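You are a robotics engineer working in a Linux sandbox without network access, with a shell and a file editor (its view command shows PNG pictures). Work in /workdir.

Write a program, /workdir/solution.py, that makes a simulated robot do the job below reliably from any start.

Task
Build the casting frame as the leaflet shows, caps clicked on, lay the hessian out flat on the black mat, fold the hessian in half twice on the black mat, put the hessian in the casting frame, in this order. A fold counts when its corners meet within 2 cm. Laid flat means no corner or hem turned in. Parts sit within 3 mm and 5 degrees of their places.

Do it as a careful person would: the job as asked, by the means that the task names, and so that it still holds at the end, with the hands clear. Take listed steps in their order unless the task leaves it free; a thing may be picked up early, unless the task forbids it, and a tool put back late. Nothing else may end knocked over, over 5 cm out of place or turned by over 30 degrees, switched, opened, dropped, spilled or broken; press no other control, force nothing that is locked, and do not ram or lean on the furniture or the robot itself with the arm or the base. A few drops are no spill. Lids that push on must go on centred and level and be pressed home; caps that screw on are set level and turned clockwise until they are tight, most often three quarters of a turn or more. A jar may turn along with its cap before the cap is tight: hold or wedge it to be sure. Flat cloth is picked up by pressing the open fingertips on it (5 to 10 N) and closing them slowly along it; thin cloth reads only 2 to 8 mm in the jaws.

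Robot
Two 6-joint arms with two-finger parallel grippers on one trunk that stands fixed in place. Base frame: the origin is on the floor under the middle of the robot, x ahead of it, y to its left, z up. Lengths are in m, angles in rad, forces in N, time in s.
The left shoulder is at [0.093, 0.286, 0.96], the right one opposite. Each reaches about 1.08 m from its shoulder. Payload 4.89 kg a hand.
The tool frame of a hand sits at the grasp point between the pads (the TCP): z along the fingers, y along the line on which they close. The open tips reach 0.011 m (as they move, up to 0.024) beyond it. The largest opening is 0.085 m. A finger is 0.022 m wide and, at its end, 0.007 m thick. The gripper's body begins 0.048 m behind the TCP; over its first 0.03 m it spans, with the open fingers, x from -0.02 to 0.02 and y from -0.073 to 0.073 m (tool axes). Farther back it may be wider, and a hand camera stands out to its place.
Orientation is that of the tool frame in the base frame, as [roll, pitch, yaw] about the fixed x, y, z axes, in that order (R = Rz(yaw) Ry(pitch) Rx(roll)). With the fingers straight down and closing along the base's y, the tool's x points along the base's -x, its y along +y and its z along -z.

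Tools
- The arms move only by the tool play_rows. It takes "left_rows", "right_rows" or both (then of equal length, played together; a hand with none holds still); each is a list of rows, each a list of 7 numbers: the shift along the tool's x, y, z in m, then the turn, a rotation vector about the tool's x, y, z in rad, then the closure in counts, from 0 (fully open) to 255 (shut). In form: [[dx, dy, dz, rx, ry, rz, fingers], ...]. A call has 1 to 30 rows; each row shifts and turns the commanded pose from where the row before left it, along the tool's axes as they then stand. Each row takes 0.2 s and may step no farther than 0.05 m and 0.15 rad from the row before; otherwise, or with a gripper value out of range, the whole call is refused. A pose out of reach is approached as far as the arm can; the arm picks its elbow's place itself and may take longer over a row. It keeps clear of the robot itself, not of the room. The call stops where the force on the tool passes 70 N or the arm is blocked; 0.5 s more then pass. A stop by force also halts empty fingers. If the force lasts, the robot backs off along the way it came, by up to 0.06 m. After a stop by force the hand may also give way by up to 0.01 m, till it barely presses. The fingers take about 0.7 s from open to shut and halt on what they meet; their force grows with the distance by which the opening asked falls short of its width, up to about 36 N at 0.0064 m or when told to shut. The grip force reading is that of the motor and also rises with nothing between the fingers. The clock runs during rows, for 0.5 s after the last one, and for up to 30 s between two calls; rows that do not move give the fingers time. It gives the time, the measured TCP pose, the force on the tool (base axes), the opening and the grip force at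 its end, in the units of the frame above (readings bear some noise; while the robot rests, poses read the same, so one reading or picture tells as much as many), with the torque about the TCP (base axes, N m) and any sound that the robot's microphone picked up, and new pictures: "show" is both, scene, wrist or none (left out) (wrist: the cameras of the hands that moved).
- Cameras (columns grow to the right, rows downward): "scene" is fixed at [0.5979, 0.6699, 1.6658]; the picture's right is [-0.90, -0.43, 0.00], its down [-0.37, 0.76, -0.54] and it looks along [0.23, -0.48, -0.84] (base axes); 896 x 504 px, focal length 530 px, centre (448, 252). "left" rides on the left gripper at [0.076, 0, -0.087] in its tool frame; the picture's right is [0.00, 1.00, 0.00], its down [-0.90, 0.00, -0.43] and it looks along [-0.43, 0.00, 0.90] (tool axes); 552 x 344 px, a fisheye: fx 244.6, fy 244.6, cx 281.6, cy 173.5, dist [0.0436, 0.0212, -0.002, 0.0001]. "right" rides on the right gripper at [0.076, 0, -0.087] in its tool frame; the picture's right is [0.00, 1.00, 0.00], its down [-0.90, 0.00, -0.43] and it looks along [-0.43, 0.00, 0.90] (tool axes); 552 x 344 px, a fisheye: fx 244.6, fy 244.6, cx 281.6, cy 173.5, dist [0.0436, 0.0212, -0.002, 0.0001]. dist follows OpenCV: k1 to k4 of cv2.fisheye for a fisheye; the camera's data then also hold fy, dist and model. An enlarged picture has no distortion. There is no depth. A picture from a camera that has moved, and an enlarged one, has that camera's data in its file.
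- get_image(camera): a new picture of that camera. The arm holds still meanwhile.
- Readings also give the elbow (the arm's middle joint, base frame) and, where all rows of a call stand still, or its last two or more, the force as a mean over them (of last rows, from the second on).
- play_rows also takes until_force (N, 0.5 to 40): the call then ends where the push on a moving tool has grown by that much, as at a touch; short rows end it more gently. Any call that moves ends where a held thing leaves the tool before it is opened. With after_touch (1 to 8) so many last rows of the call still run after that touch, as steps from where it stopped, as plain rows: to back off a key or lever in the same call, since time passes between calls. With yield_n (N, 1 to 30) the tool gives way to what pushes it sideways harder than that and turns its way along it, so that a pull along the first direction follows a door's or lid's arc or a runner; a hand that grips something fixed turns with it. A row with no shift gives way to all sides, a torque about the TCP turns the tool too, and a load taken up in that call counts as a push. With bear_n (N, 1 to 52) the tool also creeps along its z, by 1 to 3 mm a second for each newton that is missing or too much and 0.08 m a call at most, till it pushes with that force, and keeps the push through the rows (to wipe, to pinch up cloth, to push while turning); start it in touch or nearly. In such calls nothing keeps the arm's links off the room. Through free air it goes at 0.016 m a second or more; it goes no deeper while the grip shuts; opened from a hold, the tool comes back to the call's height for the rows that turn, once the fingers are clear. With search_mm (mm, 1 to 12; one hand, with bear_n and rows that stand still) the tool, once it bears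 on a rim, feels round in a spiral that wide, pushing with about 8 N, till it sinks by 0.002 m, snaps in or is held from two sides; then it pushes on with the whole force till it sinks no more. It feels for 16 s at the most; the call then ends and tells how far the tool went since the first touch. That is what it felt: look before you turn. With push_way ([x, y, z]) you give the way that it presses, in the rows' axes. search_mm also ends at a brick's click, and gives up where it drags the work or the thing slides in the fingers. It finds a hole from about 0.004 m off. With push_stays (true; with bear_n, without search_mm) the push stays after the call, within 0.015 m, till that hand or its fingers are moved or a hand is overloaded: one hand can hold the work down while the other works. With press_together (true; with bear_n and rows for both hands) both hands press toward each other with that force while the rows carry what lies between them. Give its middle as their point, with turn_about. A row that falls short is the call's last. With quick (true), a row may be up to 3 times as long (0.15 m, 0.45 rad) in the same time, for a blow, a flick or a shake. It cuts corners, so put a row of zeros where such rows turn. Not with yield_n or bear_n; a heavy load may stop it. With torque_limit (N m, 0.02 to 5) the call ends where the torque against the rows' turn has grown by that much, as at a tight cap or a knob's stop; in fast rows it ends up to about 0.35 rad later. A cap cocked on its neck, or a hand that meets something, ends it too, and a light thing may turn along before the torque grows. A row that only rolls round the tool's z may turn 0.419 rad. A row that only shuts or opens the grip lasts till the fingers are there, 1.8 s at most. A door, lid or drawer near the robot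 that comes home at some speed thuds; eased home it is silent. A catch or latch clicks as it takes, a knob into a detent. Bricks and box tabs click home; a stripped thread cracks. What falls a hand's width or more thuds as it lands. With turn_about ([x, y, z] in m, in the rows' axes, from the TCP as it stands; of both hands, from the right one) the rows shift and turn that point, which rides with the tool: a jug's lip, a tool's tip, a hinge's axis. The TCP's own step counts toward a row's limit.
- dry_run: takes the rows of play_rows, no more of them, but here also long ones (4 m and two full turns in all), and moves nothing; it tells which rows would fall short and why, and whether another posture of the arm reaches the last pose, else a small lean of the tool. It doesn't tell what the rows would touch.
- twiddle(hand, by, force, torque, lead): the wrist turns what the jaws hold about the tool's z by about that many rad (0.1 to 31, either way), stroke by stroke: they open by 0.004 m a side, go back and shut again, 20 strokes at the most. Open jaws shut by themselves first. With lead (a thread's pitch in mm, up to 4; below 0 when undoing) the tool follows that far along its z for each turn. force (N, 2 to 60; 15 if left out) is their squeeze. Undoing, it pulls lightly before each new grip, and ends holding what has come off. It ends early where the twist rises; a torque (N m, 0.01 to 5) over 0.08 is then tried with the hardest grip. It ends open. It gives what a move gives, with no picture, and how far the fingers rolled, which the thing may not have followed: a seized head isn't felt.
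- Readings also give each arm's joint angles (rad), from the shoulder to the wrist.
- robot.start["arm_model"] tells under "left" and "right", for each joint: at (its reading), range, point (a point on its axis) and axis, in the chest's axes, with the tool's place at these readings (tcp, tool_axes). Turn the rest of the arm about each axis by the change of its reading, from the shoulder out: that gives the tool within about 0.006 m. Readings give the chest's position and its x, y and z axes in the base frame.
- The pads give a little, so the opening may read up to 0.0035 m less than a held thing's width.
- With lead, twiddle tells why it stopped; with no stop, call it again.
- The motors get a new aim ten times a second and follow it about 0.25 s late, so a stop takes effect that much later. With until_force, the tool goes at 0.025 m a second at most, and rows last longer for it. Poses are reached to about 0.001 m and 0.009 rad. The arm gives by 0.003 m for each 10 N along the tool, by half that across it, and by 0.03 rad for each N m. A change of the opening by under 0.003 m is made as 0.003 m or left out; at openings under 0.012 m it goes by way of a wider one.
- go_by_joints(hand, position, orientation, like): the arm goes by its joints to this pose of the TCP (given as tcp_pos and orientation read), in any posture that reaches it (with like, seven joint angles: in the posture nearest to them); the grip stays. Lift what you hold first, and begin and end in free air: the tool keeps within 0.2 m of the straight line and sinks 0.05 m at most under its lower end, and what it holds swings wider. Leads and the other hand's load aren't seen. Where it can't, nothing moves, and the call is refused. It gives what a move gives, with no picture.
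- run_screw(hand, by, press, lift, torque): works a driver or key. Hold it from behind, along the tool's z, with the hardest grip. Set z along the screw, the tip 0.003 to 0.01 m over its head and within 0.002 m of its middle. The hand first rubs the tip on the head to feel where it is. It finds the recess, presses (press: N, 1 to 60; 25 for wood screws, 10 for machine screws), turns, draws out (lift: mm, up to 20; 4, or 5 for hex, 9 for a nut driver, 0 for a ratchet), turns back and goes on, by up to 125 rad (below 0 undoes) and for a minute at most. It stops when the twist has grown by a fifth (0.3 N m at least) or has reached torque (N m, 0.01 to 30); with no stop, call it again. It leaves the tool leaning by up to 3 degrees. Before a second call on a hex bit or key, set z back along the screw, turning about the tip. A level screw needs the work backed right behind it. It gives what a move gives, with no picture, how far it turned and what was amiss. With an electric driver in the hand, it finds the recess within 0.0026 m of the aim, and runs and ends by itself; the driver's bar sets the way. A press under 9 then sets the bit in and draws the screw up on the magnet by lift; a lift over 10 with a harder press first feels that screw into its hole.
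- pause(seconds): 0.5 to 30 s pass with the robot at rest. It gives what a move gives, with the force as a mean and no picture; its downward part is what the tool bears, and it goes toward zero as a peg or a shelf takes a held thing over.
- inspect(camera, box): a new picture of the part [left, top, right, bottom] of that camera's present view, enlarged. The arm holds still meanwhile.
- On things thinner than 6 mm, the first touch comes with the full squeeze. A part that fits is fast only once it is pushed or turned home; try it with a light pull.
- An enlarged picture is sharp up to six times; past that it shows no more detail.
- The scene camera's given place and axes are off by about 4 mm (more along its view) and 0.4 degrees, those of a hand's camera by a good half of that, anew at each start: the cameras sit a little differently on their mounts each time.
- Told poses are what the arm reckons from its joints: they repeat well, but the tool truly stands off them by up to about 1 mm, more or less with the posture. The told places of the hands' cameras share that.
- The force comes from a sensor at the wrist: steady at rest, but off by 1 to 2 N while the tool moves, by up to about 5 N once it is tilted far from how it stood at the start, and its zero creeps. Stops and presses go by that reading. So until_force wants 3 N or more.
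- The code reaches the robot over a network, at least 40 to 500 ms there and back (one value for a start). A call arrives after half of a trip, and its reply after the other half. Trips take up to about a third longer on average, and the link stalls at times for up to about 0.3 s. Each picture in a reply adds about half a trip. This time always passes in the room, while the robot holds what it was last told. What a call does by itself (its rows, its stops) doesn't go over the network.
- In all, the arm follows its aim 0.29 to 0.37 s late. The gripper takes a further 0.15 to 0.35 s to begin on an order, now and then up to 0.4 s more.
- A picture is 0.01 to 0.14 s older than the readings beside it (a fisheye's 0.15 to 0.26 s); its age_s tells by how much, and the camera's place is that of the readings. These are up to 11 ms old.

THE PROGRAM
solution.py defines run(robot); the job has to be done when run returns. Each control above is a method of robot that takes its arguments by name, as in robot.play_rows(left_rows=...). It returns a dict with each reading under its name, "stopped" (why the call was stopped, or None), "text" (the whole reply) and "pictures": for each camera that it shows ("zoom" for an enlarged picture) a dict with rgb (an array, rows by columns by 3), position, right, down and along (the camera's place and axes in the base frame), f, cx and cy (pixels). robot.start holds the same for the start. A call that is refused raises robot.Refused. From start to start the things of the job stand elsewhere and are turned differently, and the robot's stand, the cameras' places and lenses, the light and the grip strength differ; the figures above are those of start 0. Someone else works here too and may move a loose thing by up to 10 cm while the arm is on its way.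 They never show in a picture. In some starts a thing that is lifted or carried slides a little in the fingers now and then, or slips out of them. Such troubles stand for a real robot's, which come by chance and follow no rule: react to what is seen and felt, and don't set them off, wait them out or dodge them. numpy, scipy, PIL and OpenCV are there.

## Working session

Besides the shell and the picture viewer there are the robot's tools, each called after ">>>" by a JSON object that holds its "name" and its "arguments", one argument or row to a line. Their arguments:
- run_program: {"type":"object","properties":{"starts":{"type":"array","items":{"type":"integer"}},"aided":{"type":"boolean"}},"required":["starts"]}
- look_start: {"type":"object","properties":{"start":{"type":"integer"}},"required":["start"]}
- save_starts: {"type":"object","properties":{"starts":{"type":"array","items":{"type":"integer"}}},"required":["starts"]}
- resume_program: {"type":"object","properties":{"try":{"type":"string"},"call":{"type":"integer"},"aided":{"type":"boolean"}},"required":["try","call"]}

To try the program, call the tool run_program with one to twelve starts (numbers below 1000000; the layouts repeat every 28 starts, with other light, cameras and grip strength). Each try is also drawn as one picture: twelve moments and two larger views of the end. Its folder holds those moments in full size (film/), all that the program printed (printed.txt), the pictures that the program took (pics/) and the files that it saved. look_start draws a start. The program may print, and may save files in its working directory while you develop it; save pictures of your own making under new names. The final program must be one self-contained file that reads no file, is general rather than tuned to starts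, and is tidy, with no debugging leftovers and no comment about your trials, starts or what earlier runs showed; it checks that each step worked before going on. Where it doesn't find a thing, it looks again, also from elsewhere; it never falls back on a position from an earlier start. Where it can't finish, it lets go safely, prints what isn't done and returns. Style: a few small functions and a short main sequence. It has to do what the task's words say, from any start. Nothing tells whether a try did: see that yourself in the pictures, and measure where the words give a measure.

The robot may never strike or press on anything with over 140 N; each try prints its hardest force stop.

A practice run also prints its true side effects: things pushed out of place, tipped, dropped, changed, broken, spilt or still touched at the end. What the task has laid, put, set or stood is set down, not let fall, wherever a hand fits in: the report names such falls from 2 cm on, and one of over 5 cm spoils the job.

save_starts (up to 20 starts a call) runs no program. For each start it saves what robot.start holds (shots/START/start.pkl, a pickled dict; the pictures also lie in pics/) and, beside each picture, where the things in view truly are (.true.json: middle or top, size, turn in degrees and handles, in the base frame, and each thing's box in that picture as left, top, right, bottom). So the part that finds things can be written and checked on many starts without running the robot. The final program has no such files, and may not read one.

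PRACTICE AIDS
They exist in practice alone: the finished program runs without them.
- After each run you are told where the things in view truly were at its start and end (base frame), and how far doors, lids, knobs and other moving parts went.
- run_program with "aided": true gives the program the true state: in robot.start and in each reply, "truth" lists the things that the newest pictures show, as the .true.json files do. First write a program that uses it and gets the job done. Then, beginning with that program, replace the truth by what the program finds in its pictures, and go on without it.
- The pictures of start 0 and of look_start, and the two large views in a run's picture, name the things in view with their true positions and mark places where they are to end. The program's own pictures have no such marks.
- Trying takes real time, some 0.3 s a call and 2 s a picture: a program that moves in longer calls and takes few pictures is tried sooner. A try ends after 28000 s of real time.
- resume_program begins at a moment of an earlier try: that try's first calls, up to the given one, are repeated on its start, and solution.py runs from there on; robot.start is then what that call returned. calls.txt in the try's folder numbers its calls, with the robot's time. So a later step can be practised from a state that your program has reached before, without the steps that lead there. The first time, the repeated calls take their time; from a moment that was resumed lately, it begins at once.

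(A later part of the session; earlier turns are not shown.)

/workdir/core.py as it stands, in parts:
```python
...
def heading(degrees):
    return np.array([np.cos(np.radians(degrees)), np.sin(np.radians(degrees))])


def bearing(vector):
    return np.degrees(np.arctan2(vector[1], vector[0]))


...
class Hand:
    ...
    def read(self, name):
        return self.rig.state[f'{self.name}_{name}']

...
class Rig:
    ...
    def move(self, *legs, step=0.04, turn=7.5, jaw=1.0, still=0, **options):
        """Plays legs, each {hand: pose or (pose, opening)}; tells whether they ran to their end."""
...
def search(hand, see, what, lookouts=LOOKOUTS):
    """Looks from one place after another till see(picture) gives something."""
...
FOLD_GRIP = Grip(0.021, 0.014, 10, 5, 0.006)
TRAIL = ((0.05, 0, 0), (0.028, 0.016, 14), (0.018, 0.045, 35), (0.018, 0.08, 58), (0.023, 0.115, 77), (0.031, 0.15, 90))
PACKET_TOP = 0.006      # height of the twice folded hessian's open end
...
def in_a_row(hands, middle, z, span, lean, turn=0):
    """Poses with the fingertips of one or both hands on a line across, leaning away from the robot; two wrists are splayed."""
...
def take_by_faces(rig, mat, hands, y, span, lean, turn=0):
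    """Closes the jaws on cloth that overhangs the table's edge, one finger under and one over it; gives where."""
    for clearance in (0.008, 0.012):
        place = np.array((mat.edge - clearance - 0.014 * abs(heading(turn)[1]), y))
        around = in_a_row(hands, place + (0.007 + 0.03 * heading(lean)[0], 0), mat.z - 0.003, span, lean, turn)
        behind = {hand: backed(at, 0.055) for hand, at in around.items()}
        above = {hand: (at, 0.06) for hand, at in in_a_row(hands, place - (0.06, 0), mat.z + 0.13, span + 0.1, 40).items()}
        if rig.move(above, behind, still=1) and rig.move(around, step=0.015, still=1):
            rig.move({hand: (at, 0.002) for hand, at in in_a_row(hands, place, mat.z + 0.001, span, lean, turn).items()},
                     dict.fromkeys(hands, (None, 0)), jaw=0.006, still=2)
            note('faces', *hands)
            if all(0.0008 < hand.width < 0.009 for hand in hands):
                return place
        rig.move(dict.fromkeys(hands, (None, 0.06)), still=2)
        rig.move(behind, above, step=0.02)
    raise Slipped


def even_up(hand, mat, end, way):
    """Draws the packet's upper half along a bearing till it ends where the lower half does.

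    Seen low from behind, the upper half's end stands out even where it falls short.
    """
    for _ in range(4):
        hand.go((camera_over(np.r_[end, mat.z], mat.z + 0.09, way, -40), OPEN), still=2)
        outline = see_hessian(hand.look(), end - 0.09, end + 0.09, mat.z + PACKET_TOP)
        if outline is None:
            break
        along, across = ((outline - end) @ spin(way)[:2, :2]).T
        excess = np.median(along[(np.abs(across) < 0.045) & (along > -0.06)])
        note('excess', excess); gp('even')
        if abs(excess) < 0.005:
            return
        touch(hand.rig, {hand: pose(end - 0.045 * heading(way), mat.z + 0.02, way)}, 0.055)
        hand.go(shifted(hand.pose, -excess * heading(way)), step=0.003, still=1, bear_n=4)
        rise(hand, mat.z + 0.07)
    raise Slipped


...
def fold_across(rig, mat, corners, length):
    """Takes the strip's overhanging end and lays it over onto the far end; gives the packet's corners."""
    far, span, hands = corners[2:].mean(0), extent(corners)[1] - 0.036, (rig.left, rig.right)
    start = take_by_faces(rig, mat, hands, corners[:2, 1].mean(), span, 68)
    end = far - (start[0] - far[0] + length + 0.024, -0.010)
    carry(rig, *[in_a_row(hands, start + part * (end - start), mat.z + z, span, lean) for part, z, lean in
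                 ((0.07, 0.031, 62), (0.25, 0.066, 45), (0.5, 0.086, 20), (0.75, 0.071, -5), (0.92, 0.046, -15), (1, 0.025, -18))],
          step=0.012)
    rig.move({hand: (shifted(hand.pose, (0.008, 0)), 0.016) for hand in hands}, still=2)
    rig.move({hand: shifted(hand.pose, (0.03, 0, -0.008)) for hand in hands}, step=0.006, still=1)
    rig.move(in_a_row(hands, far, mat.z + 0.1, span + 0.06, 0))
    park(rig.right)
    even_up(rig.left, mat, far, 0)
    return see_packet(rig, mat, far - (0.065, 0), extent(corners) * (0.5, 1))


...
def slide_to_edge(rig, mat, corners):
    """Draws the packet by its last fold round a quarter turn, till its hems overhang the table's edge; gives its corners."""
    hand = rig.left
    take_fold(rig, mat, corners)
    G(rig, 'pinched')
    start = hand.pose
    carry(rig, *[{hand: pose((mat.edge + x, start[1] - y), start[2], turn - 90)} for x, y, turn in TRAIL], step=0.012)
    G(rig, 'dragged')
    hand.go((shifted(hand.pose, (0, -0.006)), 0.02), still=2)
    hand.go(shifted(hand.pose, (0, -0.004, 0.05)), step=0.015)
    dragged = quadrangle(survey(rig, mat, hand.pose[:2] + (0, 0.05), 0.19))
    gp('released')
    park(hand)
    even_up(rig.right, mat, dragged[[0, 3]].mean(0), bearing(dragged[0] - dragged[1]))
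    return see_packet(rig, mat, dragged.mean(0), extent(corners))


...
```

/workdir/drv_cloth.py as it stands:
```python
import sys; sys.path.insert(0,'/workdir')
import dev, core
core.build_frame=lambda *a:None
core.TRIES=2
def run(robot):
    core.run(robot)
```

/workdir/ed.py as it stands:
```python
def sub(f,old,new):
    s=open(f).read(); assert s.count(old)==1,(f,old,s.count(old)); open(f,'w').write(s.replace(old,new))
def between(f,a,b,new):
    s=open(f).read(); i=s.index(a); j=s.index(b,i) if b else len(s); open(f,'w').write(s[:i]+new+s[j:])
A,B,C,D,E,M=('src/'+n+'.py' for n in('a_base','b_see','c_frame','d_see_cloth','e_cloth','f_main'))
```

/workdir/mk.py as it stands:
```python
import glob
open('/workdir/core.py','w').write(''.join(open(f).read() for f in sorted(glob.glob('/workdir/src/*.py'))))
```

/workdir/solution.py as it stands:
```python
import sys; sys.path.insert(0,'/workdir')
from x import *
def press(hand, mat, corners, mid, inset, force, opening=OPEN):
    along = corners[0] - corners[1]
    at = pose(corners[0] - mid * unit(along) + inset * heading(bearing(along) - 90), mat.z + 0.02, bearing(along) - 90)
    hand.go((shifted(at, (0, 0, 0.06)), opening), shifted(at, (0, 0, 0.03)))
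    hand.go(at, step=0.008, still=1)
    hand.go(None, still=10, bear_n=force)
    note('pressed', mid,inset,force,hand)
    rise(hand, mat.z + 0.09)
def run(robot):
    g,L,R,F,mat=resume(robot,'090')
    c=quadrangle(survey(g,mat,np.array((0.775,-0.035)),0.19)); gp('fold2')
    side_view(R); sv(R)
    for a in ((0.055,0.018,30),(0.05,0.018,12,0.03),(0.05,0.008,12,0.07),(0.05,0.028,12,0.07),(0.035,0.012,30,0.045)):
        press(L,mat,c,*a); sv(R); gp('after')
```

View /workdir/v/a.jpg

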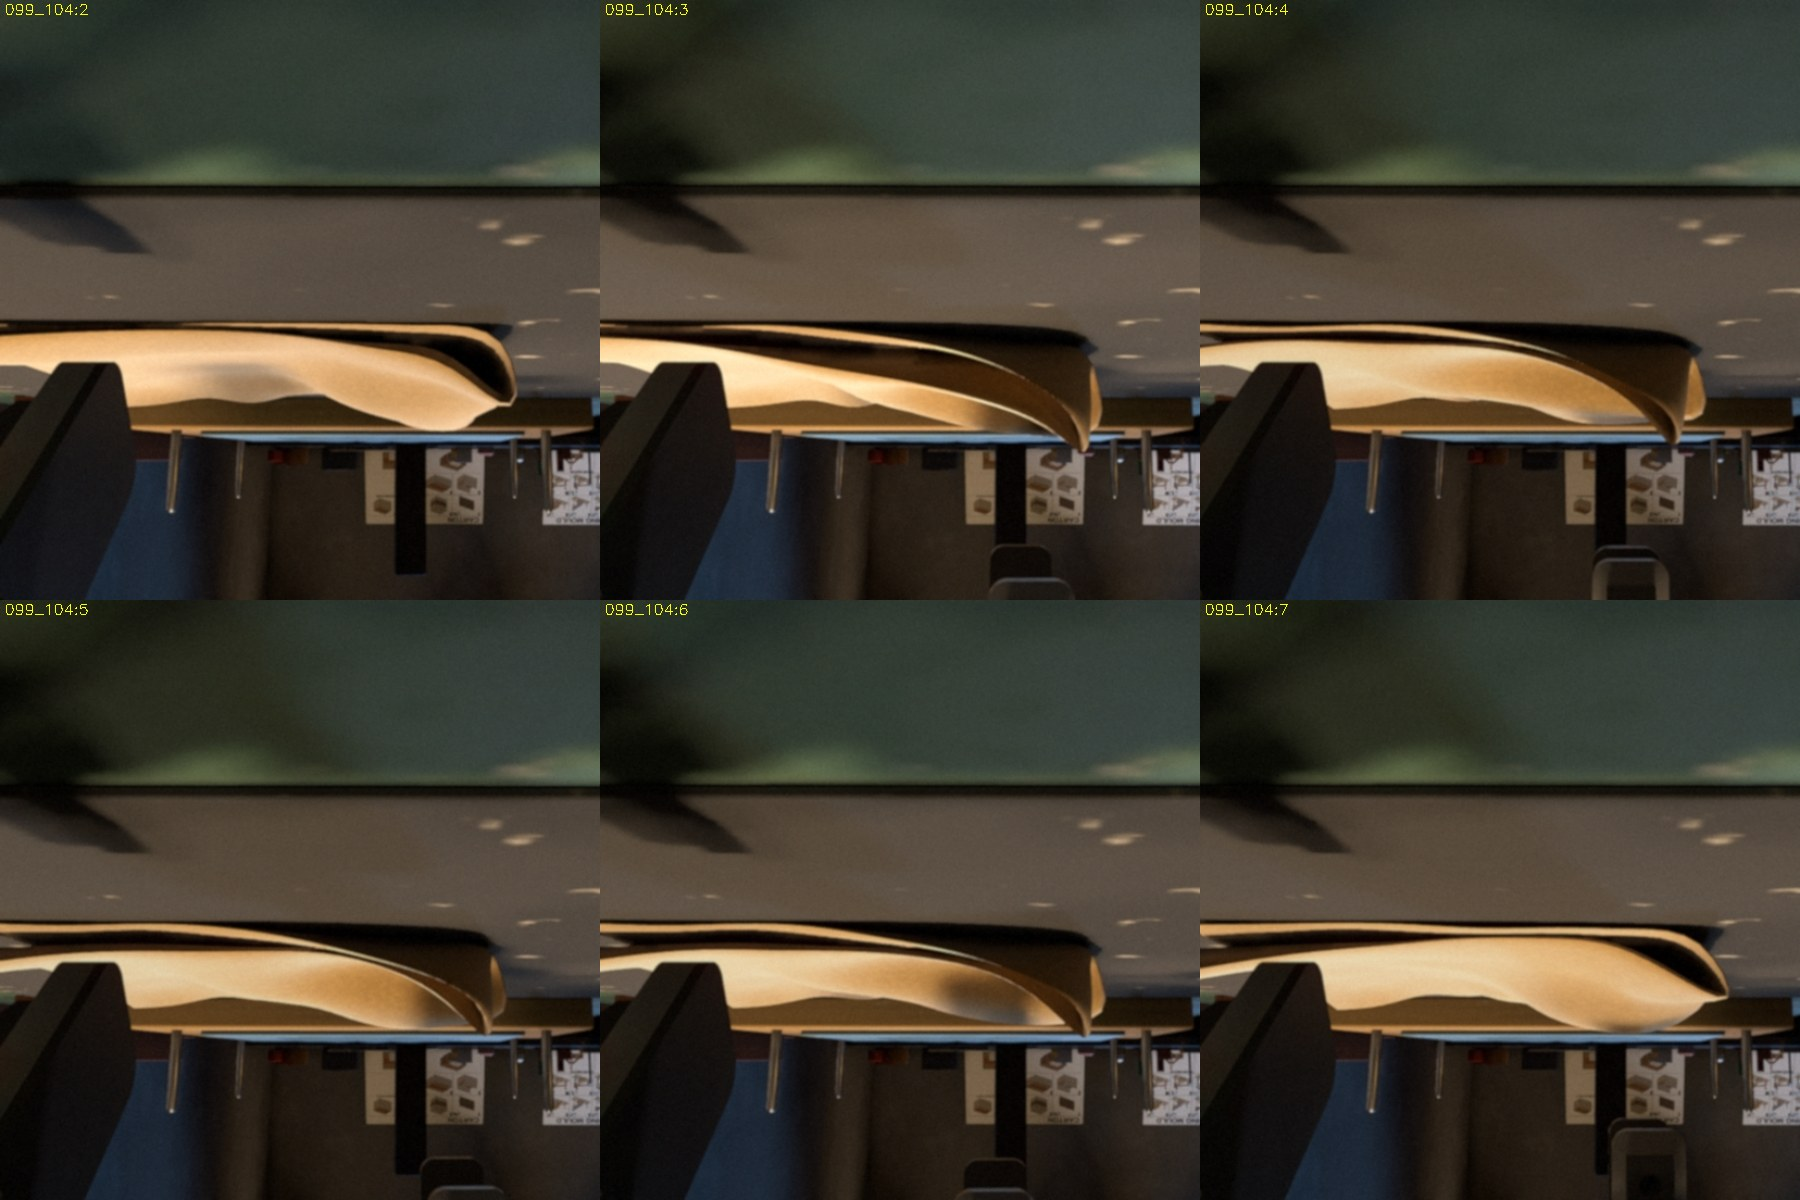

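```bash
cd /workdir; cat > t_loop.py <<'E'
import sys,glob,re,ast,numpy as np
rows=[]
for d in sorted(sum([glob.glob(f'runs/{a}*') for a in sys.argv[1:]],[])):
    try: T=open(d+'/log.txt').read().split('\n')
    except Exception: continue
    S={}
    for l in T:
        m=re.search(r'GAPS (\w+).* c (\[\[.*\]\]) \S+ (\S+)',l)
        if m and m[1] in('flat','fold1','even','fold2'):
            if m[1]=='flat': S={}
            if m[1] not in S: S[m[1]]=(np.array(ast.literal_eval(m[2])),float(m[3]))
            if m[1]=='fold2' and len(S)>=4:
                f,c,e=S['flat'][0],S['fold1'][0],S['even'][0]
                rows.append((S['even'][1],f"{d[5:]} top {S['even'][1]} {S['fold2'][1]} flat z{(f[:,2]-743).tolist()} f1 1-0{(c[1]-c[0])[:2].tolist()} 2-3{(c[2]-c[3]).tolist()} x3 {c[3][0]} even 3{(e[3]-e[0])[:2].tolist()} 2{(e[2]-e[1])[:2].tolist()} w{S.get('w')}".replace(', ',',')))
        if ' faces ' in l and 'w' not in S and 'fold1' in S: S['w']=re.findall(r'w=(\S+)',l)
for r in sorted(rows): print(r[1])
E
python3 t_loop.py 08 090 093 098
```

```text
Traceback (most recent call last):
  File "/workdir/t_loop.py", line 13, in <module>
    f,c,e=S['flat'][0],S['fold1'][0],S['even'][0]
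                                     ~^^^^^^^^
KeyError: 'even'
```

```bash
cd /workdir; sed -i "s/and len(S)>=4:/and {'flat','fold1','even'}<=set(S):/" t_loop.py; python3 t_loop.py 08 090 093 098
```

```text
098_start109 top 0.758 0.758 flat z[0,0,5,0] f1 1-0[-1,-1] 2-3[4,1,-7] x3 572 even 3[0,7] 2[-3,10] w['0.0023','0.0026']
093_start109 top 0.759 0.757 flat z[0,0,3,0] f1 1-0[0,0] 2-3[3,-7,-3] x3 569 even 3[5,1] 2[-2,-5] w['0.0023','0.0023']
098_start110 top 0.759 0.759 flat z[0,0,4,1] f1 1-0[-1,-1] 2-3[3,0,-3] x3 570 even 3[3,6] 2[-2,9] w['0.0023','0.0031']
098_start111 top 0.759 0.758 flat z[0,0,2,0] f1 1-0[1,-2] 2-3[3,2,-2] x3 573 even 3[2,8] 2[-7,11] w['0.0032','0.0028']
084_start79 top 0.76 0.756 flat z[0,0,5,0] f1 1-0[0,-1] 2-3[4,-3,-5] x3 574 even 3[-5,-2] 2[-11,-4] w['0.0027','0.0024']
090_start103 top 0.76 0.756 flat z[0,0,0,0] f1 1-0[0,-3] 2-3[1,1,-2] x3 574 even 3[-4,0] 2[-7,2] w['0.0022','0.003']
090_start105 top 0.76 0.757 flat z[0,0,0,1] f1 1-0[0,0] 2-3[5,-2,-5] x3 570 even 3[3,0] 2[-1,-2] w['0.0027','0.0024']
098_start101 top 0.76 0.758 flat z[0,0,0,0] f1 1-0[0,-2] 2-3[3,1,-3] x3 571 even 3[6,8] 2[1,11] w['0.0029','0.0023']
098_start104 top 0.76 0.759 flat z[0,0,1,1] f1 1-0[0,-2] 2-3[2,-1,-2] x3 571 even 3[4,10] 2[-1,11] w['0.0027','0.0027']
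093_start98 top 0.761 0.758 flat z[0,0,0,0] f1 1-0[-1,-2] 2-3[1,0,-2] x3 571 even 3[-3,0] 2[-7,3] w['0.0032','0.0024']
098_start100 top 0.761 0.758 flat z[0,0,5,0] f1 1-0[0,-1] 2-3[4,0,-7] x3 573 even 3[5,4] 2[1,5] w['0.0027','0.0027']
090_start102 top 0.762 0.759 flat z[0,0,3,0] f1 1-0[1,-2] 2-3[3,-1,-2] x3 572 even 3[9,5] 2[2,5] w['0.0028','0.0024']
090_start107 top 0.763 0.761 flat z[0,0,3,1] f1 1-0[-3,-1] 2-3[5,-2,-9] x3 567 even 3[14,7] 2[13,5] w['0.0027','0.0027']
098_start112 top 0.763 0.758 flat z[0,0,2,0] f1 1-0[-1,0] 2-3[2,1,-3] x3 574 even 3[12,5] 2[8,9] w['0.0029','0.0032']
093_start108 top 0.764 0.758 flat z[0,0,0,0] f1 1-0[-2,-1] 2-3[3,-1,-3] x3 571 even 3[5,3] 2[0,1] w['0.0024','0.0027']
090_start104 top 0.768 0.764 flat z[0,0,2,0] f1 1-0[1,-2] 2-3[2,0,-2] x3 572 even 3[12,-1] 2[9,0] w['0.0027','0.0027']
090_start100 top 0.769 0.763 flat z[0,0,0,0] f1 1-0[0,0] 2-3[2,3,-3] x3 573 even 3[11,-7] 2[8,-5] w['0.0027','0.0024']
093_start111 top 0.769 0.763 flat z[0,0,0,0] f1 1-0[1,-1] 2-3[4,2,-6] x3 572 even 3[14,-5] 2[7,-1] w['0.0024','0.0028']
093_start110 top 0.77 0.765 flat z[0,0,2,1] f1 1-0[0,-2] 2-3[4,1,-5] x3 572 even 3[7,-2] 2[3,1] w['0.0023','0.0027']
084_start74 top 0.771 0.764 flat z[0,0,0,0] f1 1-0[2,-2] 2-3[1,-1,-1] x3 571 even 3[6,0] 2[3,2] w['0.0029','0.0029']
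093_start104 top 0.771 0.766 flat z[0,0,2,0] f1 1-0[1,-1] 2-3[5,3,-8] x3 570 even 3[5,-4] 2[2,-1] w['0.0036','0.0027']
090_start106 top 0.772 0.766 flat z[0,0,0,1] f1 1-0[-1,-2] 2-3[5,-3,-4] x3 570 even 3[3,-1] 2[0,-2] w['0.0032','0.0032']
093_start101 top 0.772 0.765 flat z[0,0,0,0] f1 1-0[-1,-2] 2-3[2,-1,-3] x3 571 even 3[7,-1] 2[5,1] w['0.0029','0.0029']
090_start101 top 0.773 0.766 flat z[0,0,0,0] f1 1-0[0,-2] 2-3[4,-1,0] x3 571 even 3[4,-1] 2[-3,0] w['0.0029','0.0029']
098_start106 top 0.773 0.766 flat z[0,0,5,0] f1 1-0[2,-1] 2-3[6,1,-8] x3 570 even 3[2,4] 2[-5,7] w['0.0037','0.0032']
084_start75 top 0.774 0.762 flat z[0,0,3,0] f1 1-0[-1,-1] 2-3[6,-2,-6] x3 570 even 3[0,1] 2[-5,-2] w['0.0027','0.0023']
093_start100 top 0.774 0.766 flat z[0,0,4,1] f1 1-0[0,-1] 2-3[7,0,-6] x3 571 even 3[3,-2] 2[-3,-2] w['0.0027','0.0024']
```

```bash
cd /workdir; python3 - <<'E'
from ed import *
sub(E,"length + 0.024, -0.010)","length + 0.027, -0.009)")
sub(E,"TRAIL = ((0.05, 0, 0), (0.028, 0.016, 14), (0.018, 0.045, 35), (0.018, 0.08, 58), (0.023, 0.115, 77), (0.031, 0.15, 90))",
      "TRAIL = ((0.055, 0, 0), (0.033, 0.016, 14), (0.024, 0.045, 35), (0.025, 0.08, 57), (0.031, 0.115, 75), (0.038, 0.15, 87))")
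sub(E,'''        around = in_a_row(hands, place + (0.007 + 0.03 * heading(lean)[0], 0), mat.z - 0.003, span, lean, turn)''',
      '''        around = in_a_row(hands, place + (0.007 + 0.033 * heading(lean)[0], 0), mat.z - 0.009, span, lean, turn)''')
sub(E,"above = {hand: (at, 0.06) for","above = {hand: (at, 0.066) for")
sub(E,"rig.move(dict.fromkeys(hands, (None, 0.06)), still=2)","rig.move(dict.fromkeys(hands, (None, 0.066)), still=2)")
sub(E,"def even_up(hand, mat, end, way):","def even_up(hand, mat, end, way, slack):")
sub(E,"if abs(excess) < 0.005:","if abs(excess) < slack:")
sub(E,"even_up(rig.left, mat, far, 0)","even_up(rig.left, mat, far, 0, 0.005)")
sub(E,"bearing(dragged[0] - dragged[1]))","bearing(dragged[0] - dragged[1]), 0.008)")
E
python3 mk.py; cp drv_cloth.py solution.py; sed -i 's/TRIES=2/TRIES=3/' solution.py
```

```text
(no output)
```

>>> {"name": "run_program", "arguments": {
  "starts": [106,111,112,113,114,115,116,117,118,119],
  "aided": true
}}

```text
start 106: the program ran to its end; ended at 344 s after 145 calls; force stops 0; side effects: none; picture: runs/100_start106/film.png
truly, at the start (base frame, m): long fence middle [0.945, 0.285, 0.759], turned -90.0 degrees; short fence middle [0.98, 0.02, 0.758], turned -90.0 degrees; long fence middle [0.994, 0.323, 0.758], turned -95.0 degrees; short fence middle [1.017, 0.07, 0.758], turned -91.0 degrees; pin cap middle [0.737, 0.504, 0.749], turned -19.0 degrees; pin cap middle [0.796, 0.505, 0.749], turned -7.0 degrees; pin cap middle [0.924, 0.448, 0.749], turned 22.0 degrees; pin cap middle [0.876, 0.487, 0.749], turned 9.0 degrees; hessian middle [0.782, -0.016, 0.759], its own corners [[0.764, 0.093, 0.743], [0.796, -0.004, 0.743], [0.867, -0.114, 0.743], [0.679, -0.031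, 0.743]], 35% lying open; black mat top [0.785, -0.015, 0.742], turned -90.0 degrees; casting frame top [0.77, 0.305, 0.761], turned -90.0 degrees; red peg middle [0.79, -0.26, 0.748], turned -95.0 degrees
truly, at the end (base frame, m): long fence middle [0.945, 0.285, 0.759], turned -90.0 degrees; short fence middle [0.98, 0.02, 0.758], turned -90.0 degrees; long fence middle [0.994, 0.323, 0.758], turned -95.0 degrees; short fence middle [1.017, 0.07, 0.758], turned -91.0 degrees; pin cap middle [0.737, 0.504, 0.749], turned -19.0 degrees; pin cap middle [0.796, 0.505, 0.749], turned -7.0 degrees; pin cap middle [0.924, 0.448, 0.749], turned 22.0 degrees; pin cap middle [0.876, 0.487, 0.749], turned 9.0 degrees; hessian middle [0.753, 0.307, 0.765], its own corners [[0.698, 0.374, 0.764], [0.699, 0.373, 0.762], [0.695, 0.368, 0.774], [0.698, 0.379, 0.77]], 27% lying open; black mat top [0.785, -0.015, 0.742], turned -90.0 degrees; casting frame top [0.77, 0.305, 0.761], turned -90.0 degrees; red peg middle [0.79, -0.26, 0.748], turned -95.0 degrees; yellow peg middle [0.85, -0.26, 0.748], turned -86.0 degrees; grey t-shirt middle [0.894, -0.53, 0.742], its own corners (two of the hem, then the upper outer ends) [[0.634, -0.712, 0.742], [0.634, -0.348, 0.743], [1.021, -0.255, 0.743], [1.021, -0.805, 0.743]], the middle of its top edge [1.118, -0.53, 0.742], 100% lying open

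start 111: the program ran to its end; ended at 317 s after 141 calls; force stops 0; side effects: none; picture: runs/100_start111/film.png
truly, at the start (base frame, m): long fence middle [0.953, 0.309, 0.758], turned -93.0 degrees; short fence middle [0.982, 0.039, 0.758], turned -93.0 degrees; long fence middle [1.01, 0.301, 0.758], turned -93.0 degrees; short fence middle [1.024, 0.028, 0.758], turned -89.0 degrees; pin cap middle [0.632, 0.473, 0.749], turned -5.0 degrees; pin cap middle [0.899, 0.448, 0.749], turned -22.0 degrees; pin cap middle [0.717, 0.505, 0.749], turned 28.0 degrees; pin cap middle [0.851, 0.457, 0.749], turned -29.0 degrees; hessian middle [0.782, -0.016, 0.759], its own corners [[0.764, 0.093, 0.743], [0.796, -0.004, 0.743], [0.867, -0.114, 0.743], [0.679, -0.031, 0.743]], 35% lying open; black mat top [0.785, -0.015, 0.742], turned -90.0 degrees; casting frame top [0.77, 0.305, 0.761], turned -90.0 degrees; red peg middle [0.79, -0.26, 0.748], turned -95.0 degrees
truly, at the end (base frame, m): long fence middle [0.953, 0.309, 0.758], turned -93.0 degrees; short fence middle [0.982, 0.039, 0.758], turned -93.0 degrees; long fence middle [1.01, 0.301, 0.758], turned -93.0 degrees; short fence middle [1.024, 0.028, 0.758], turned -89.0 degrees; pin cap middle [0.632, 0.473, 0.749], turned -5.0 degrees; pin cap middle [0.899, 0.448, 0.749], turned -22.0 degrees; pin cap middle [0.717, 0.505, 0.749], turned 28.0 degrees; pin cap middle [0.851, 0.457, 0.749], turned -29.0 degrees; hessian middle [0.766, 0.305, 0.765], its own corners [[0.707, 0.37, 0.766], [0.708, 0.369, 0.765], [0.71, 0.371, 0.774], [0.71, 0.373, 0.772]], 27% lying open; black mat top [0.785, -0.015, 0.742], turned -90.0 degrees; casting frame top [0.77, 0.305, 0.761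], turned -90.0 degrees; red peg middle [0.79, -0.26, 0.748], turned -95.0 degrees; yellow peg middle [0.85, -0.26, 0.748], turned -86.0 degrees; grey t-shirt middle [0.894, -0.53, 0.742], its own corners (two of the hem, then the upper outer ends) [[0.634, -0.712, 0.742], [0.634, -0.348, 0.743], [1.021, -0.255, 0.743], [1.021, -0.805, 0.743]], the middle of its top edge [1.118, -0.53, 0.742], 100% lying open

start 112: the program ran to its end; ended at 339 s after 145 calls; force stops 0; side effects: none; picture: runs/100_start112/film.png
truly, at the start (base frame, m): long fence middle [0.94, 0.295, 0.758], turned -88.0 degrees; short fence middle [0.992, 0.01, 0.758], turned -90.0 degrees; long fence middle [1.006, 0.27, 0.758], turned -85.0 degrees; short fence middle [1.041, 0.014, 0.758], turned -89.0 degrees; pin cap middle [0.69, 0.499, 0.749], turned 3.0 degrees; pin cap middle [0.764, 0.481, 0.749], turned -34.0 degrees; pin cap middle [0.719, 0.451, 0.749], turned 1.0 degrees; pin cap middle [0.882, 0.496, 0.749], turned -22.0 degrees; hessian middle [0.782, -0.016, 0.759], its own corners [[0.764, 0.093, 0.743], [0.796, -0.004, 0.743], [0.867, -0.114, 0.743], [0.679, -0.031, 0.743]], 35% lying open; black mat top [0.785, -0.015, 0.742], turned -90.0 degrees; casting frame top [0.77, 0.305, 0.761], turned -90.0 degrees; red peg middle [0.79, -0.26, 0.748], turned -95.0 degrees; yellow peg middle [0.85, -0.26, 0.748], turned -86.0 degrees
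truly, at the end (base frame, m): long fence middle [0.94, 0.295, 0.758], turned -88.0 degrees; short fence middle [0.992, 0.01, 0.758], turned -90.0 degrees; long fence middle [1.006, 0.27, 0.758], turned -85.0 degrees; short fence middle [1.041, 0.014, 0.758], turned -89.0 degrees; pin cap middle [0.69, 0.499, 0.749], turned 3.0 degrees; pin cap middle [0.764, 0.481, 0.749], turned -34.0 degrees; pin cap middle [0.719, 0.451, 0.749], turned 1.0 degrees; pin cap middle [0.882, 0.496, 0.749], turned -22.0 degrees; hessian middle [0.763, 0.307, 0.766], its own corners [[0.703, 0.369, 0.764], [0.703, 0.369, 0.762], [0.707, 0.368, 0.773], [0.705, 0.374, 0.77]], 26% lying open; black mat top [0.785, -0.015, 0.742], turned -90.0 degrees; casting frame top [0.77, 0.305, 0.761], turned -90.0 degrees; red peg middle [0.79, -0.26, 0.748], turned -95.0 degrees; yellow peg middle [0.85, -0.26, 0.748], turned -86.0 degrees; grey t-shirt middle [0.894, -0.53, 0.742], its own corners (two of the hem, then the upper outer ends) [[0.634, -0.712, 0.742], [0.634, -0.348, 0.743], [1.021, -0.255, 0.743], [1.021, -0.805, 0.743]], the middle of its top edge [1.118, -0.53, 0.742], 100% lying open

start 113: the program ran to its end; ended at 313 s after 142 calls; force stops 0; side effects: none; picture: runs/100_start113/film.png
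truly, at the start (base frame, m): long fence middle [0.947, 0.317, 0.758], turned -89.0 degrees; short fence middle [0.977, 0.056, 0.758], turned -92.0 degrees; long fence middle [1.003, 0.32, 0.758], turned -91.0 degrees; short fence middle [1.025, 0.028, 0.758], turned -92.0 degrees; pin cap middle [0.654, 0.462, 0.749], turned 1.0 degrees; pin cap middle [0.71, 0.489, 0.749], turned 7.0 degrees; pin cap middle [0.808, 0.453, 0.749], turned 16.0 degrees; pin cap middle [0.947, 0.47, 0.749], turned -6.0 degrees; hessian middle [0.782, -0.016, 0.759], its own corners [[0.764, 0.093, 0.743], [0.796, -0.004, 0.743], [0.867, -0.114, 0.743], [0.679, -0.031, 0.743]], 35% lying open; black mat top [0.785, -0.015, 0.742], turned -90.0 degrees; casting frame top [0.77, 0.305, 0.761], turned -90.0 degrees; red peg middle [0.79, -0.26, 0.748], turned -95.0 degrees
truly, at the end (base frame, m): long fence middle [0.947, 0.317, 0.758], turned -89.0 degrees; short fence middle [0.977, 0.056, 0.758], turned -92.0 degrees; long fence middle [1.003, 0.32, 0.758], turned -91.0 degrees; short fence middle [1.025, 0.028, 0.758], turned -92.0 degrees; pin cap middle [0.654, 0.462, 0.749], turned 1.0 degrees; pin cap middle [0.71, 0.489, 0.749], turned 7.0 degrees; pin cap middle [0.808, 0.453, 0.749], turned 16.0 degrees; pin cap middle [0.947, 0.47, 0.749], turned -6.0 degrees; hessian middle [0.762, 0.307, 0.765], its own corners [[0.701, 0.371, 0.764], [0.704, 0.37, 0.762], [0.703, 0.369, 0.773], [0.705, 0.375, 0.77]], 26% lying open; black mat top [0.785, -0.015, 0.742], turned -90.0 degrees; casting frame top [0.77, 0.305, 0.761], turned -90.0 degrees; red peg middle [0.79, -0.26, 0.748], turned -95.0 degrees; yellow peg middle [0.85, -0.26, 0.748], turned -86.0 degrees; grey t-shirt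 middle [0.894, -0.53, 0.742], its own corners (two of the hem, then the upper outer ends) [[0.634, -0.712, 0.742], [0.634, -0.348, 0.743], [1.021, -0.255, 0.743], [1.021, -0.805, 0.743]], the middle of its top edge [1.118, -0.53, 0.742], 100% lying open

start 114: the program ran to its end; ended at 1543 s after 633 calls; force stops 0; side effects: none; picture: runs/100_start114/film.png
truly, at the start (base frame, m): long fence middle [0.936, 0.335, 0.758], turned -96.0 degrees; short fence middle [0.979, 0.015, 0.758], turned -86.0 degrees; long fence middle [1.018, 0.332, 0.758], turned -93.0 degrees; short fence middle [1.033, 0.025, 0.758], turned -94.0 degrees; pin cap middle [0.642, 0.46, 0.749], turned -31.0 degrees; pin cap middle [0.733, 0.477, 0.749], turned 5.0 degrees; pin cap middle [0.804, 0.496, 0.749], turned 8.0 degrees; pin cap middle [0.852, 0.492, 0.749], turned -10.0 degrees; hessian middle [0.782, -0.016, 0.759], its own corners [[0.764, 0.093, 0.743], [0.796, -0.004, 0.743], [0.867, -0.114, 0.743], [0.679, -0.031, 0.743]], 35% lying open; black mat top [0.785, -0.015, 0.742], turned -90.0 degrees; casting frame top [0.77, 0.305, 0.761], turned -90.0 degrees; red peg middle [0.79, -0.26, 0.748], turned -95.0 degrees; yellow peg middle [0.85, -0.26, 0.748], turned -86.0 degrees
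truly, at the end (base frame, m): long fence middle [0.936, 0.335, 0.758], turned -96.0 degrees; short fence middle [0.979, 0.015, 0.758], turned -86.0 degrees; long fence middle [1.018, 0.332, 0.758], turned -93.0 degrees; short fence middle [1.033, 0.025, 0.758], turned -94.0 degrees; pin cap middle [0.642, 0.46, 0.749], turned -31.0 degrees; pin cap middle [0.733, 0.477, 0.749], turned 5.0 degrees; pin cap middle [0.804, 0.496, 0.749], turned 8.0 degrees; pin cap middle [0.852, 0.492, 0.749], turned -10.0 degrees; hessian middle [0.795, -0.029, 0.753], its own corners [[0.823, 0.043, 0.753], [0.848, 0.032, 0.753], [0.847, 0.02, 0.747], [0.844, 0.02, 0.745]], 21% lying open; black mat top [0.785, -0.015, 0.742], turned -90.0 degrees; casting frame top [0.77, 0.305, 0.761], turned -90.0 degrees; red peg middle [0.79, -0.26, 0.748], turned -95.0 degrees; yellow peg middle [0.85, -0.26, 0.748], turned -86.0 degrees; grey t-shirt middle [0.894, -0.53, 0.742], its own corners (two of the hem, then the upper outer ends) [[0.634, -0.712, 0.742], [0.634, -0.348, 0.743], [1.021, -0.255, 0.743], [1.021, -0.805, 0.743]], the middle of its top edge [1.118, -0.53, 0.742], 100% lying open
Not done: lay out and fold the hessian and put it in the frame (the hessian kept slipping).

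start 115: the program ran to its end; ended at 351 s after 157 calls; force stops 0; side effects: none; picture: runs/100_start115/film.png
truly, at the start (base frame, m): long fence middle [0.944, 0.293, 0.759], turned -92.0 degrees; short fence middle [0.984, 0.016, 0.758], turned -93.0 degrees; long fence middle [1.025, 0.327, 0.758], turned -75.0 degrees; short fence middle [1.044, 0.019, 0.758], turned -88.0 degrees; pin cap middle [0.723, 0.47, 0.749], turned 18.0 degrees; pin cap middle [0.687, 0.496, 0.749], turned 1.0 degrees; pin cap middle [0.924, 0.457, 0.749], turned 5.0 degrees; pin cap middle [0.872, 0.49, 0.749], turned 31.0 degrees; hessian middle [0.782, -0.016, 0.759], its own corners [[0.764, 0.093, 0.743], [0.796, -0.004, 0.743], [0.867, -0.114, 0.743], [0.679, -0.031, 0.743]], 35% lying open; black mat top [0.785, -0.015, 0.742], turned -90.0 degrees; casting frame top [0.77, 0.305, 0.761], turned -90.0 degrees; red peg middle [0.79, -0.26, 0.748], turned -95.0 degrees; yellow peg middle [0.85, -0.26, 0.748], turned -86.0 degrees
truly, at the end (base frame, m): long fence middle [0.944, 0.293, 0.759], turned -92.0 degrees; short fence middle [0.984, 0.016, 0.758], turned -93.0 degrees; long fence middle [1.025, 0.327, 0.758], turned -75.0 degrees; short fence middle [1.044, 0.019, 0.758], turned -88.0 degrees; pin cap middle [0.723, 0.47, 0.749], turned 18.0 degrees; pin cap middle [0.687, 0.496, 0.749], turned 1.0 degrees; pin cap middle [0.924, 0.457, 0.749], turned 5.0 degrees; pin cap middle [0.872, 0.49, 0.749], turned 31.0 degrees; hessian middle [0.774, 0.305, 0.766], its own corners [[0.714, 0.369, 0.764], [0.712, 0.371, 0.762], [0.723, 0.371, 0.775], [0.721, 0.37, 0.772]], 26% lying open; black mat top [0.785, -0.015, 0.742], turned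 -90.0 degrees; casting frame top [0.77, 0.305, 0.761], turned -90.0 degrees; red peg middle [0.79, -0.26, 0.748], turned -95.0 degrees; yellow peg middle [0.85, -0.26, 0.748], turned -86.0 degrees; grey t-shirt middle [0.894, -0.53, 0.742], its own corners (two of the hem, then the upper outer ends) [[0.634, -0.712, 0.742], [0.634, -0.348, 0.743], [1.021, -0.255, 0.743], [1.021, -0.805, 0.743]], the middle of its top edge [1.118, -0.53, 0.742], 100% lying open

start 116: the program ran to its end; ended at 1554 s after 676 calls; force stops 0; side effects: none; picture: runs/100_start116/film.png
truly, at the start (base frame, m): long fence middle [0.937, 0.266, 0.759], turned -89.0 degrees; short fence middle [0.994, 0.053, 0.758], turned -89.0 degrees; long fence middle [1.011, 0.34, 0.758], turned -80.0 degrees; short fence middle [1.046, 0.035, 0.758], turned -92.0 degrees; pin cap middle [0.717, 0.454, 0.749], turned 26.0 degrees; pin cap middle [0.734, 0.499, 0.749], turned -10.0 degrees; pin cap middle [0.688, 0.491, 0.749], turned -3.0 degrees; pin cap middle [0.872, 0.452, 0.749], turned 25.0 degrees; hessian middle [0.782, -0.016, 0.759], its own corners [[0.764, 0.093, 0.743], [0.796, -0.004, 0.743], [0.867, -0.114, 0.743], [0.679, -0.031, 0.743]], 35% lying open; black mat top [0.785, -0.015, 0.742], turned -90.0 degrees; casting frame top [0.77, 0.305, 0.761], turned -90.0 degrees; red peg middle [0.79, -0.26, 0.748], turned -95.0 degrees
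truly, at the end (base frame, m): long fence middle [0.94, 0.274, 0.759], turned -86.0 degrees; short fence middle [0.781, 0.178, 0.759], turned 0.0 degrees; long fence middle [1.011, 0.34, 0.758], turned -80.0 degrees; short fence middle [1.062, 0.032, 0.76], turned -95.0 degrees; pin cap middle [0.717, 0.454, 0.749], turned 26.0 degrees; pin cap middle [0.734, 0.499, 0.749], turned -10.0 degrees; pin cap middle [0.688, 0.491, 0.749], turned -3.0 degrees; pin cap middle [0.872, 0.452, 0.749], turned 25.0 degrees; hessian middle [0.777, 0.302, 0.768], its own corners [[0.754, 0.302, 0.762], [0.749, 0.329, 0.762], [0.72, 0.369, 0.762], [0.719, 0.35, 0.782]], 28% lying open; black mat top [0.785, -0.015, 0.742], turned -90.0 degrees; casting frame top [0.77, 0.305, 0.761], turned -90.0 degrees; red peg middle [0.79, -0.26, 0.748], turned -95.0 degrees; yellow peg middle [0.849, -0.263, 0.748], turned -63.0 degrees; grey t-shirt middle [0.894, -0.53, 0.742], its own corners (two of the hem, then the upper outer ends) [[0.634, -0.712, 0.742], [0.634, -0.348, 0.743], [1.021, -0.255, 0.743], [1.021, -0.805, 0.743]], the middle of its top edge [1.118, -0.53, 0.742], 100% lying open

start 117: the program ran to its end; ended at 1411 s after 620 calls; force stops 0; side effects: none; picture: runs/100_start117/film.png
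truly, at the start (base frame, m): long fence middle [0.934, 0.347, 0.758], turned -86.0 degrees; short fence middle [0.987, 0.051, 0.758], turned -88.0 degrees; long fence middle [0.993, 0.315, 0.758], turned -97.0 degrees; short fence middle [1.03, 0.02, 0.758], turned -90.0 degrees; pin cap middle [0.646, 0.475, 0.749], turned -5.0 degrees; pin cap middle [0.774, 0.486, 0.749], turned -21.0 degrees; pin cap middle [0.706, 0.49, 0.749], turned 7.0 degrees; pin cap middle [0.828, 0.503, 0.749], turned -2.0 degrees; hessian middle [0.782, -0.016, 0.759], its own corners [[0.764, 0.093, 0.743], [0.796, -0.004, 0.743], [0.867, -0.114, 0.743], [0.679, -0.031, 0.743]], 35% lying open; black mat top [0.785, -0.015, 0.742], turned -90.0 degrees; casting frame top [0.77, 0.305, 0.761], turned -90.0 degrees
truly, at the end (base frame, m): long fence middle [0.934, 0.347, 0.758], turned -86.0 degrees; short fence middle [0.987, 0.051, 0.758], turned -88.0 degrees; long fence middle [0.993, 0.315, 0.758], turned -97.0 degrees; short fence middle [1.03, 0.02, 0.758], turned -90.0 degrees; pin cap middle [0.646, 0.475, 0.749], turned -5.0 degrees; pin cap middle [0.774, 0.486, 0.749], turned -21.0 degrees; pin cap middle [0.706, 0.49, 0.749], turned 7.0 degrees; pin cap middle [0.828, 0.503, 0.749], turned -2.0 degrees; hessian middle [0.724, 0.332, 0.778], its own corners [[0.752, 0.33, 0.794], [0.698, 0.346, 0.762], [0.719, 0.309, 0.762], [0.72, 0.349, 0.773]], 24% lying open; black mat top [0.785, -0.015, 0.742], turned -90.0 degrees; casting frame top [0.77, 0.305, 0.761], turned -90.0 degrees; red peg middle [0.79, -0.26, 0.748], turned -95.0 degrees; yellow peg middle [0.85, -0.26, 0.748], turned -86.0 degrees; blue tin middle [1.03, -0.17, 0.757], turned -90.0 degrees; grey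 t-shirt middle [0.894, -0.53, 0.742], its own corners (two of the hem, then the upper outer ends) [[0.634, -0.712, 0.742], [0.635, -0.348, 0.744], [1.021, -0.255, 0.742], [1.021, -0.805, 0.743]], the middle of its top edge [1.118, -0.53, 0.742], 100% lying open
Not done: lay out and fold the hessian and put it in the frame (the hessian would not lie flat).

start 118: the program ran to its end; ended at 1953 s after 802 calls; force stops 0; side effects: line peg0 was pushed out of place; picture: runs/100_start118/film.png
truly, at the start (base frame, m): long fence middle [0.948, 0.293, 0.759], turned -88.0 degrees; short fence middle [0.981, 0.041, 0.758], turned -92.0 degrees; long fence middle [1.025, 0.312, 0.758], turned -103.0 degrees; short fence middle [1.03, 0.056, 0.758], turned -93.0 degrees; pin cap middle [0.62, 0.449, 0.749], turned 13.0 degrees; pin cap middle [0.749, 0.456, 0.749], turned -32.0 degrees; pin cap middle [0.746, 0.497, 0.749], turned 23.0 degrees; pin cap middle [0.942, 0.473, 0.749], turned 10.0 degrees; hessian middle [0.782, -0.016, 0.759], its own corners [[0.764, 0.093, 0.743], [0.796, -0.004, 0.743], [0.867, -0.114, 0.743], [0.679, -0.031, 0.743]], 35% lying open; black mat top [0.785, -0.015, 0.742], turned -90.0 degrees; casting frame top [0.77, 0.305, 0.761], turned -90.0 degrees
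truly, at the end (base frame, m): long fence middle [0.948, 0.293, 0.759], turned -88.0 degrees; short fence middle [0.981, 0.041, 0.758], turned -92.0 degrees; long fence middle [1.025, 0.312, 0.758], turned -103.0 degrees; short fence middle [1.03, 0.056, 0.758], turned -93.0 degrees; pin cap middle [0.62, 0.449, 0.749], turned 13.0 degrees; pin cap middle [0.749, 0.456, 0.749], turned -32.0 degrees; pin cap middle [0.746, 0.497, 0.749], turned 23.0 degrees; pin cap middle [0.942, 0.473, 0.749], turned 10.0 degrees; hessian middle [0.794, -0.079, 0.744], its own corners [[0.679, -0.226, 0.741], [0.911, -0.189, 0.756], [0.909, 0.063, 0.746], [0.664, 0.044, 0.758]], 99% lying open; black mat top [0.785, -0.015, 0.742], turned -90.0 degrees; casting frame top [0.77, 0.305, 0.761], turned -90.0 degrees; yellow peg middle [0.851, -0.262, 0.748], turned -86.0 degrees; red peg middle [0.908, -0.256, 0.748], turned -138.0 degrees; grey t-shirt middle [0.894, -0.53, 0.742], its own corners (two of the hem, then the upper outer ends) [[0.634, -0.712, 0.742], [0.634, -0.348, 0.743], [1.021, -0.255, 0.743], [1.021, -0.805, 0.743]], the middle of its top edge [1.118, -0.53, 0.742], 100% lying open
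Not done: lay out and fold the hessian and put it in the frame (the hessian would not lie flat).

start 119: the program ran to its end; ended at 1273 s after 528 calls; force stops 0; side effects: none; picture: runs/100_start119/film.png
truly, at the start (base frame, m): long fence middle [0.943, 0.278, 0.759], turned -85.0 degrees; short fence middle [0.982, 0.015, 0.758], turned -92.0 degrees; long fence middle [0.998, 0.296, 0.758], turned -86.0 degrees; short fence middle [1.03, 0.02, 0.758], turned -90.0 degrees; pin cap middle [0.642, 0.486, 0.749], turned -10.0 degrees; pin cap middle [0.697, 0.462, 0.749], turned -15.0 degrees; pin cap middle [0.921, 0.476, 0.749], turned 12.0 degrees; pin cap middle [0.74, 0.494, 0.749], turned -4.0 degrees; hessian middle [0.782, -0.016, 0.759], its own corners [[0.764, 0.093, 0.743], [0.796, -0.004, 0.743], [0.867, -0.114, 0.743], [0.679, -0.031, 0.743]], 35% lying open; black mat top [0.785, -0.015, 0.742], turned -90.0 degrees; casting frame top [0.77, 0.305, 0.761], turned -90.0 degrees; red peg middle [0.79, -0.26, 0.748], turned -95.0 degrees
truly, at the end (base frame, m): long fence middle [0.943, 0.278, 0.759], turned -85.0 degrees; short fence middle [0.982, 0.015, 0.758], turned -92.0 degrees; long fence middle [0.998, 0.296, 0.758], turned -86.0 degrees; short fence middle [1.03, 0.02, 0.758], turned -90.0 degrees; pin cap middle [0.642, 0.486, 0.749], turned -10.0 degrees; pin cap middle [0.697, 0.462, 0.749], turned -15.0 degrees; pin cap middle [0.921, 0.476, 0.749], turned 12.0 degrees; pin cap middle [0.74, 0.494, 0.749], turned -4.0 degrees; hessian middle [0.786, -0.038, 0.744], its own corners [[0.66, -0.175, 0.748], [0.645, 0.075, 0.752], [0.916, 0.096, 0.743], [0.922, -0.141, 0.743]], 98% lying open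; black mat top [0.785, -0.015, 0.742], turned -90.0 degrees; casting frame top [0.77, 0.305, 0.761], turned -90.0 degrees; red peg middle [0.791, -0.263, 0.748], turned -97.0 degrees; yellow peg middle [0.851, -0.263, 0.748], turned -87.0 degrees; grey t-shirt middle [0.894, -0.53, 0.742], its own corners (two of the hem, then the upper outer ends) [[0.634, -0.712, 0.742], [0.634, -0.348, 0.743], [1.021, -0.255, 0.743], [1.021, -0.805, 0.743]], the middle of its top edge [1.118, -0.53, 0.742], 100% lying open
Not done: lay out and fold the hessian and put it in the frame (the hessian would not lie flat).
```

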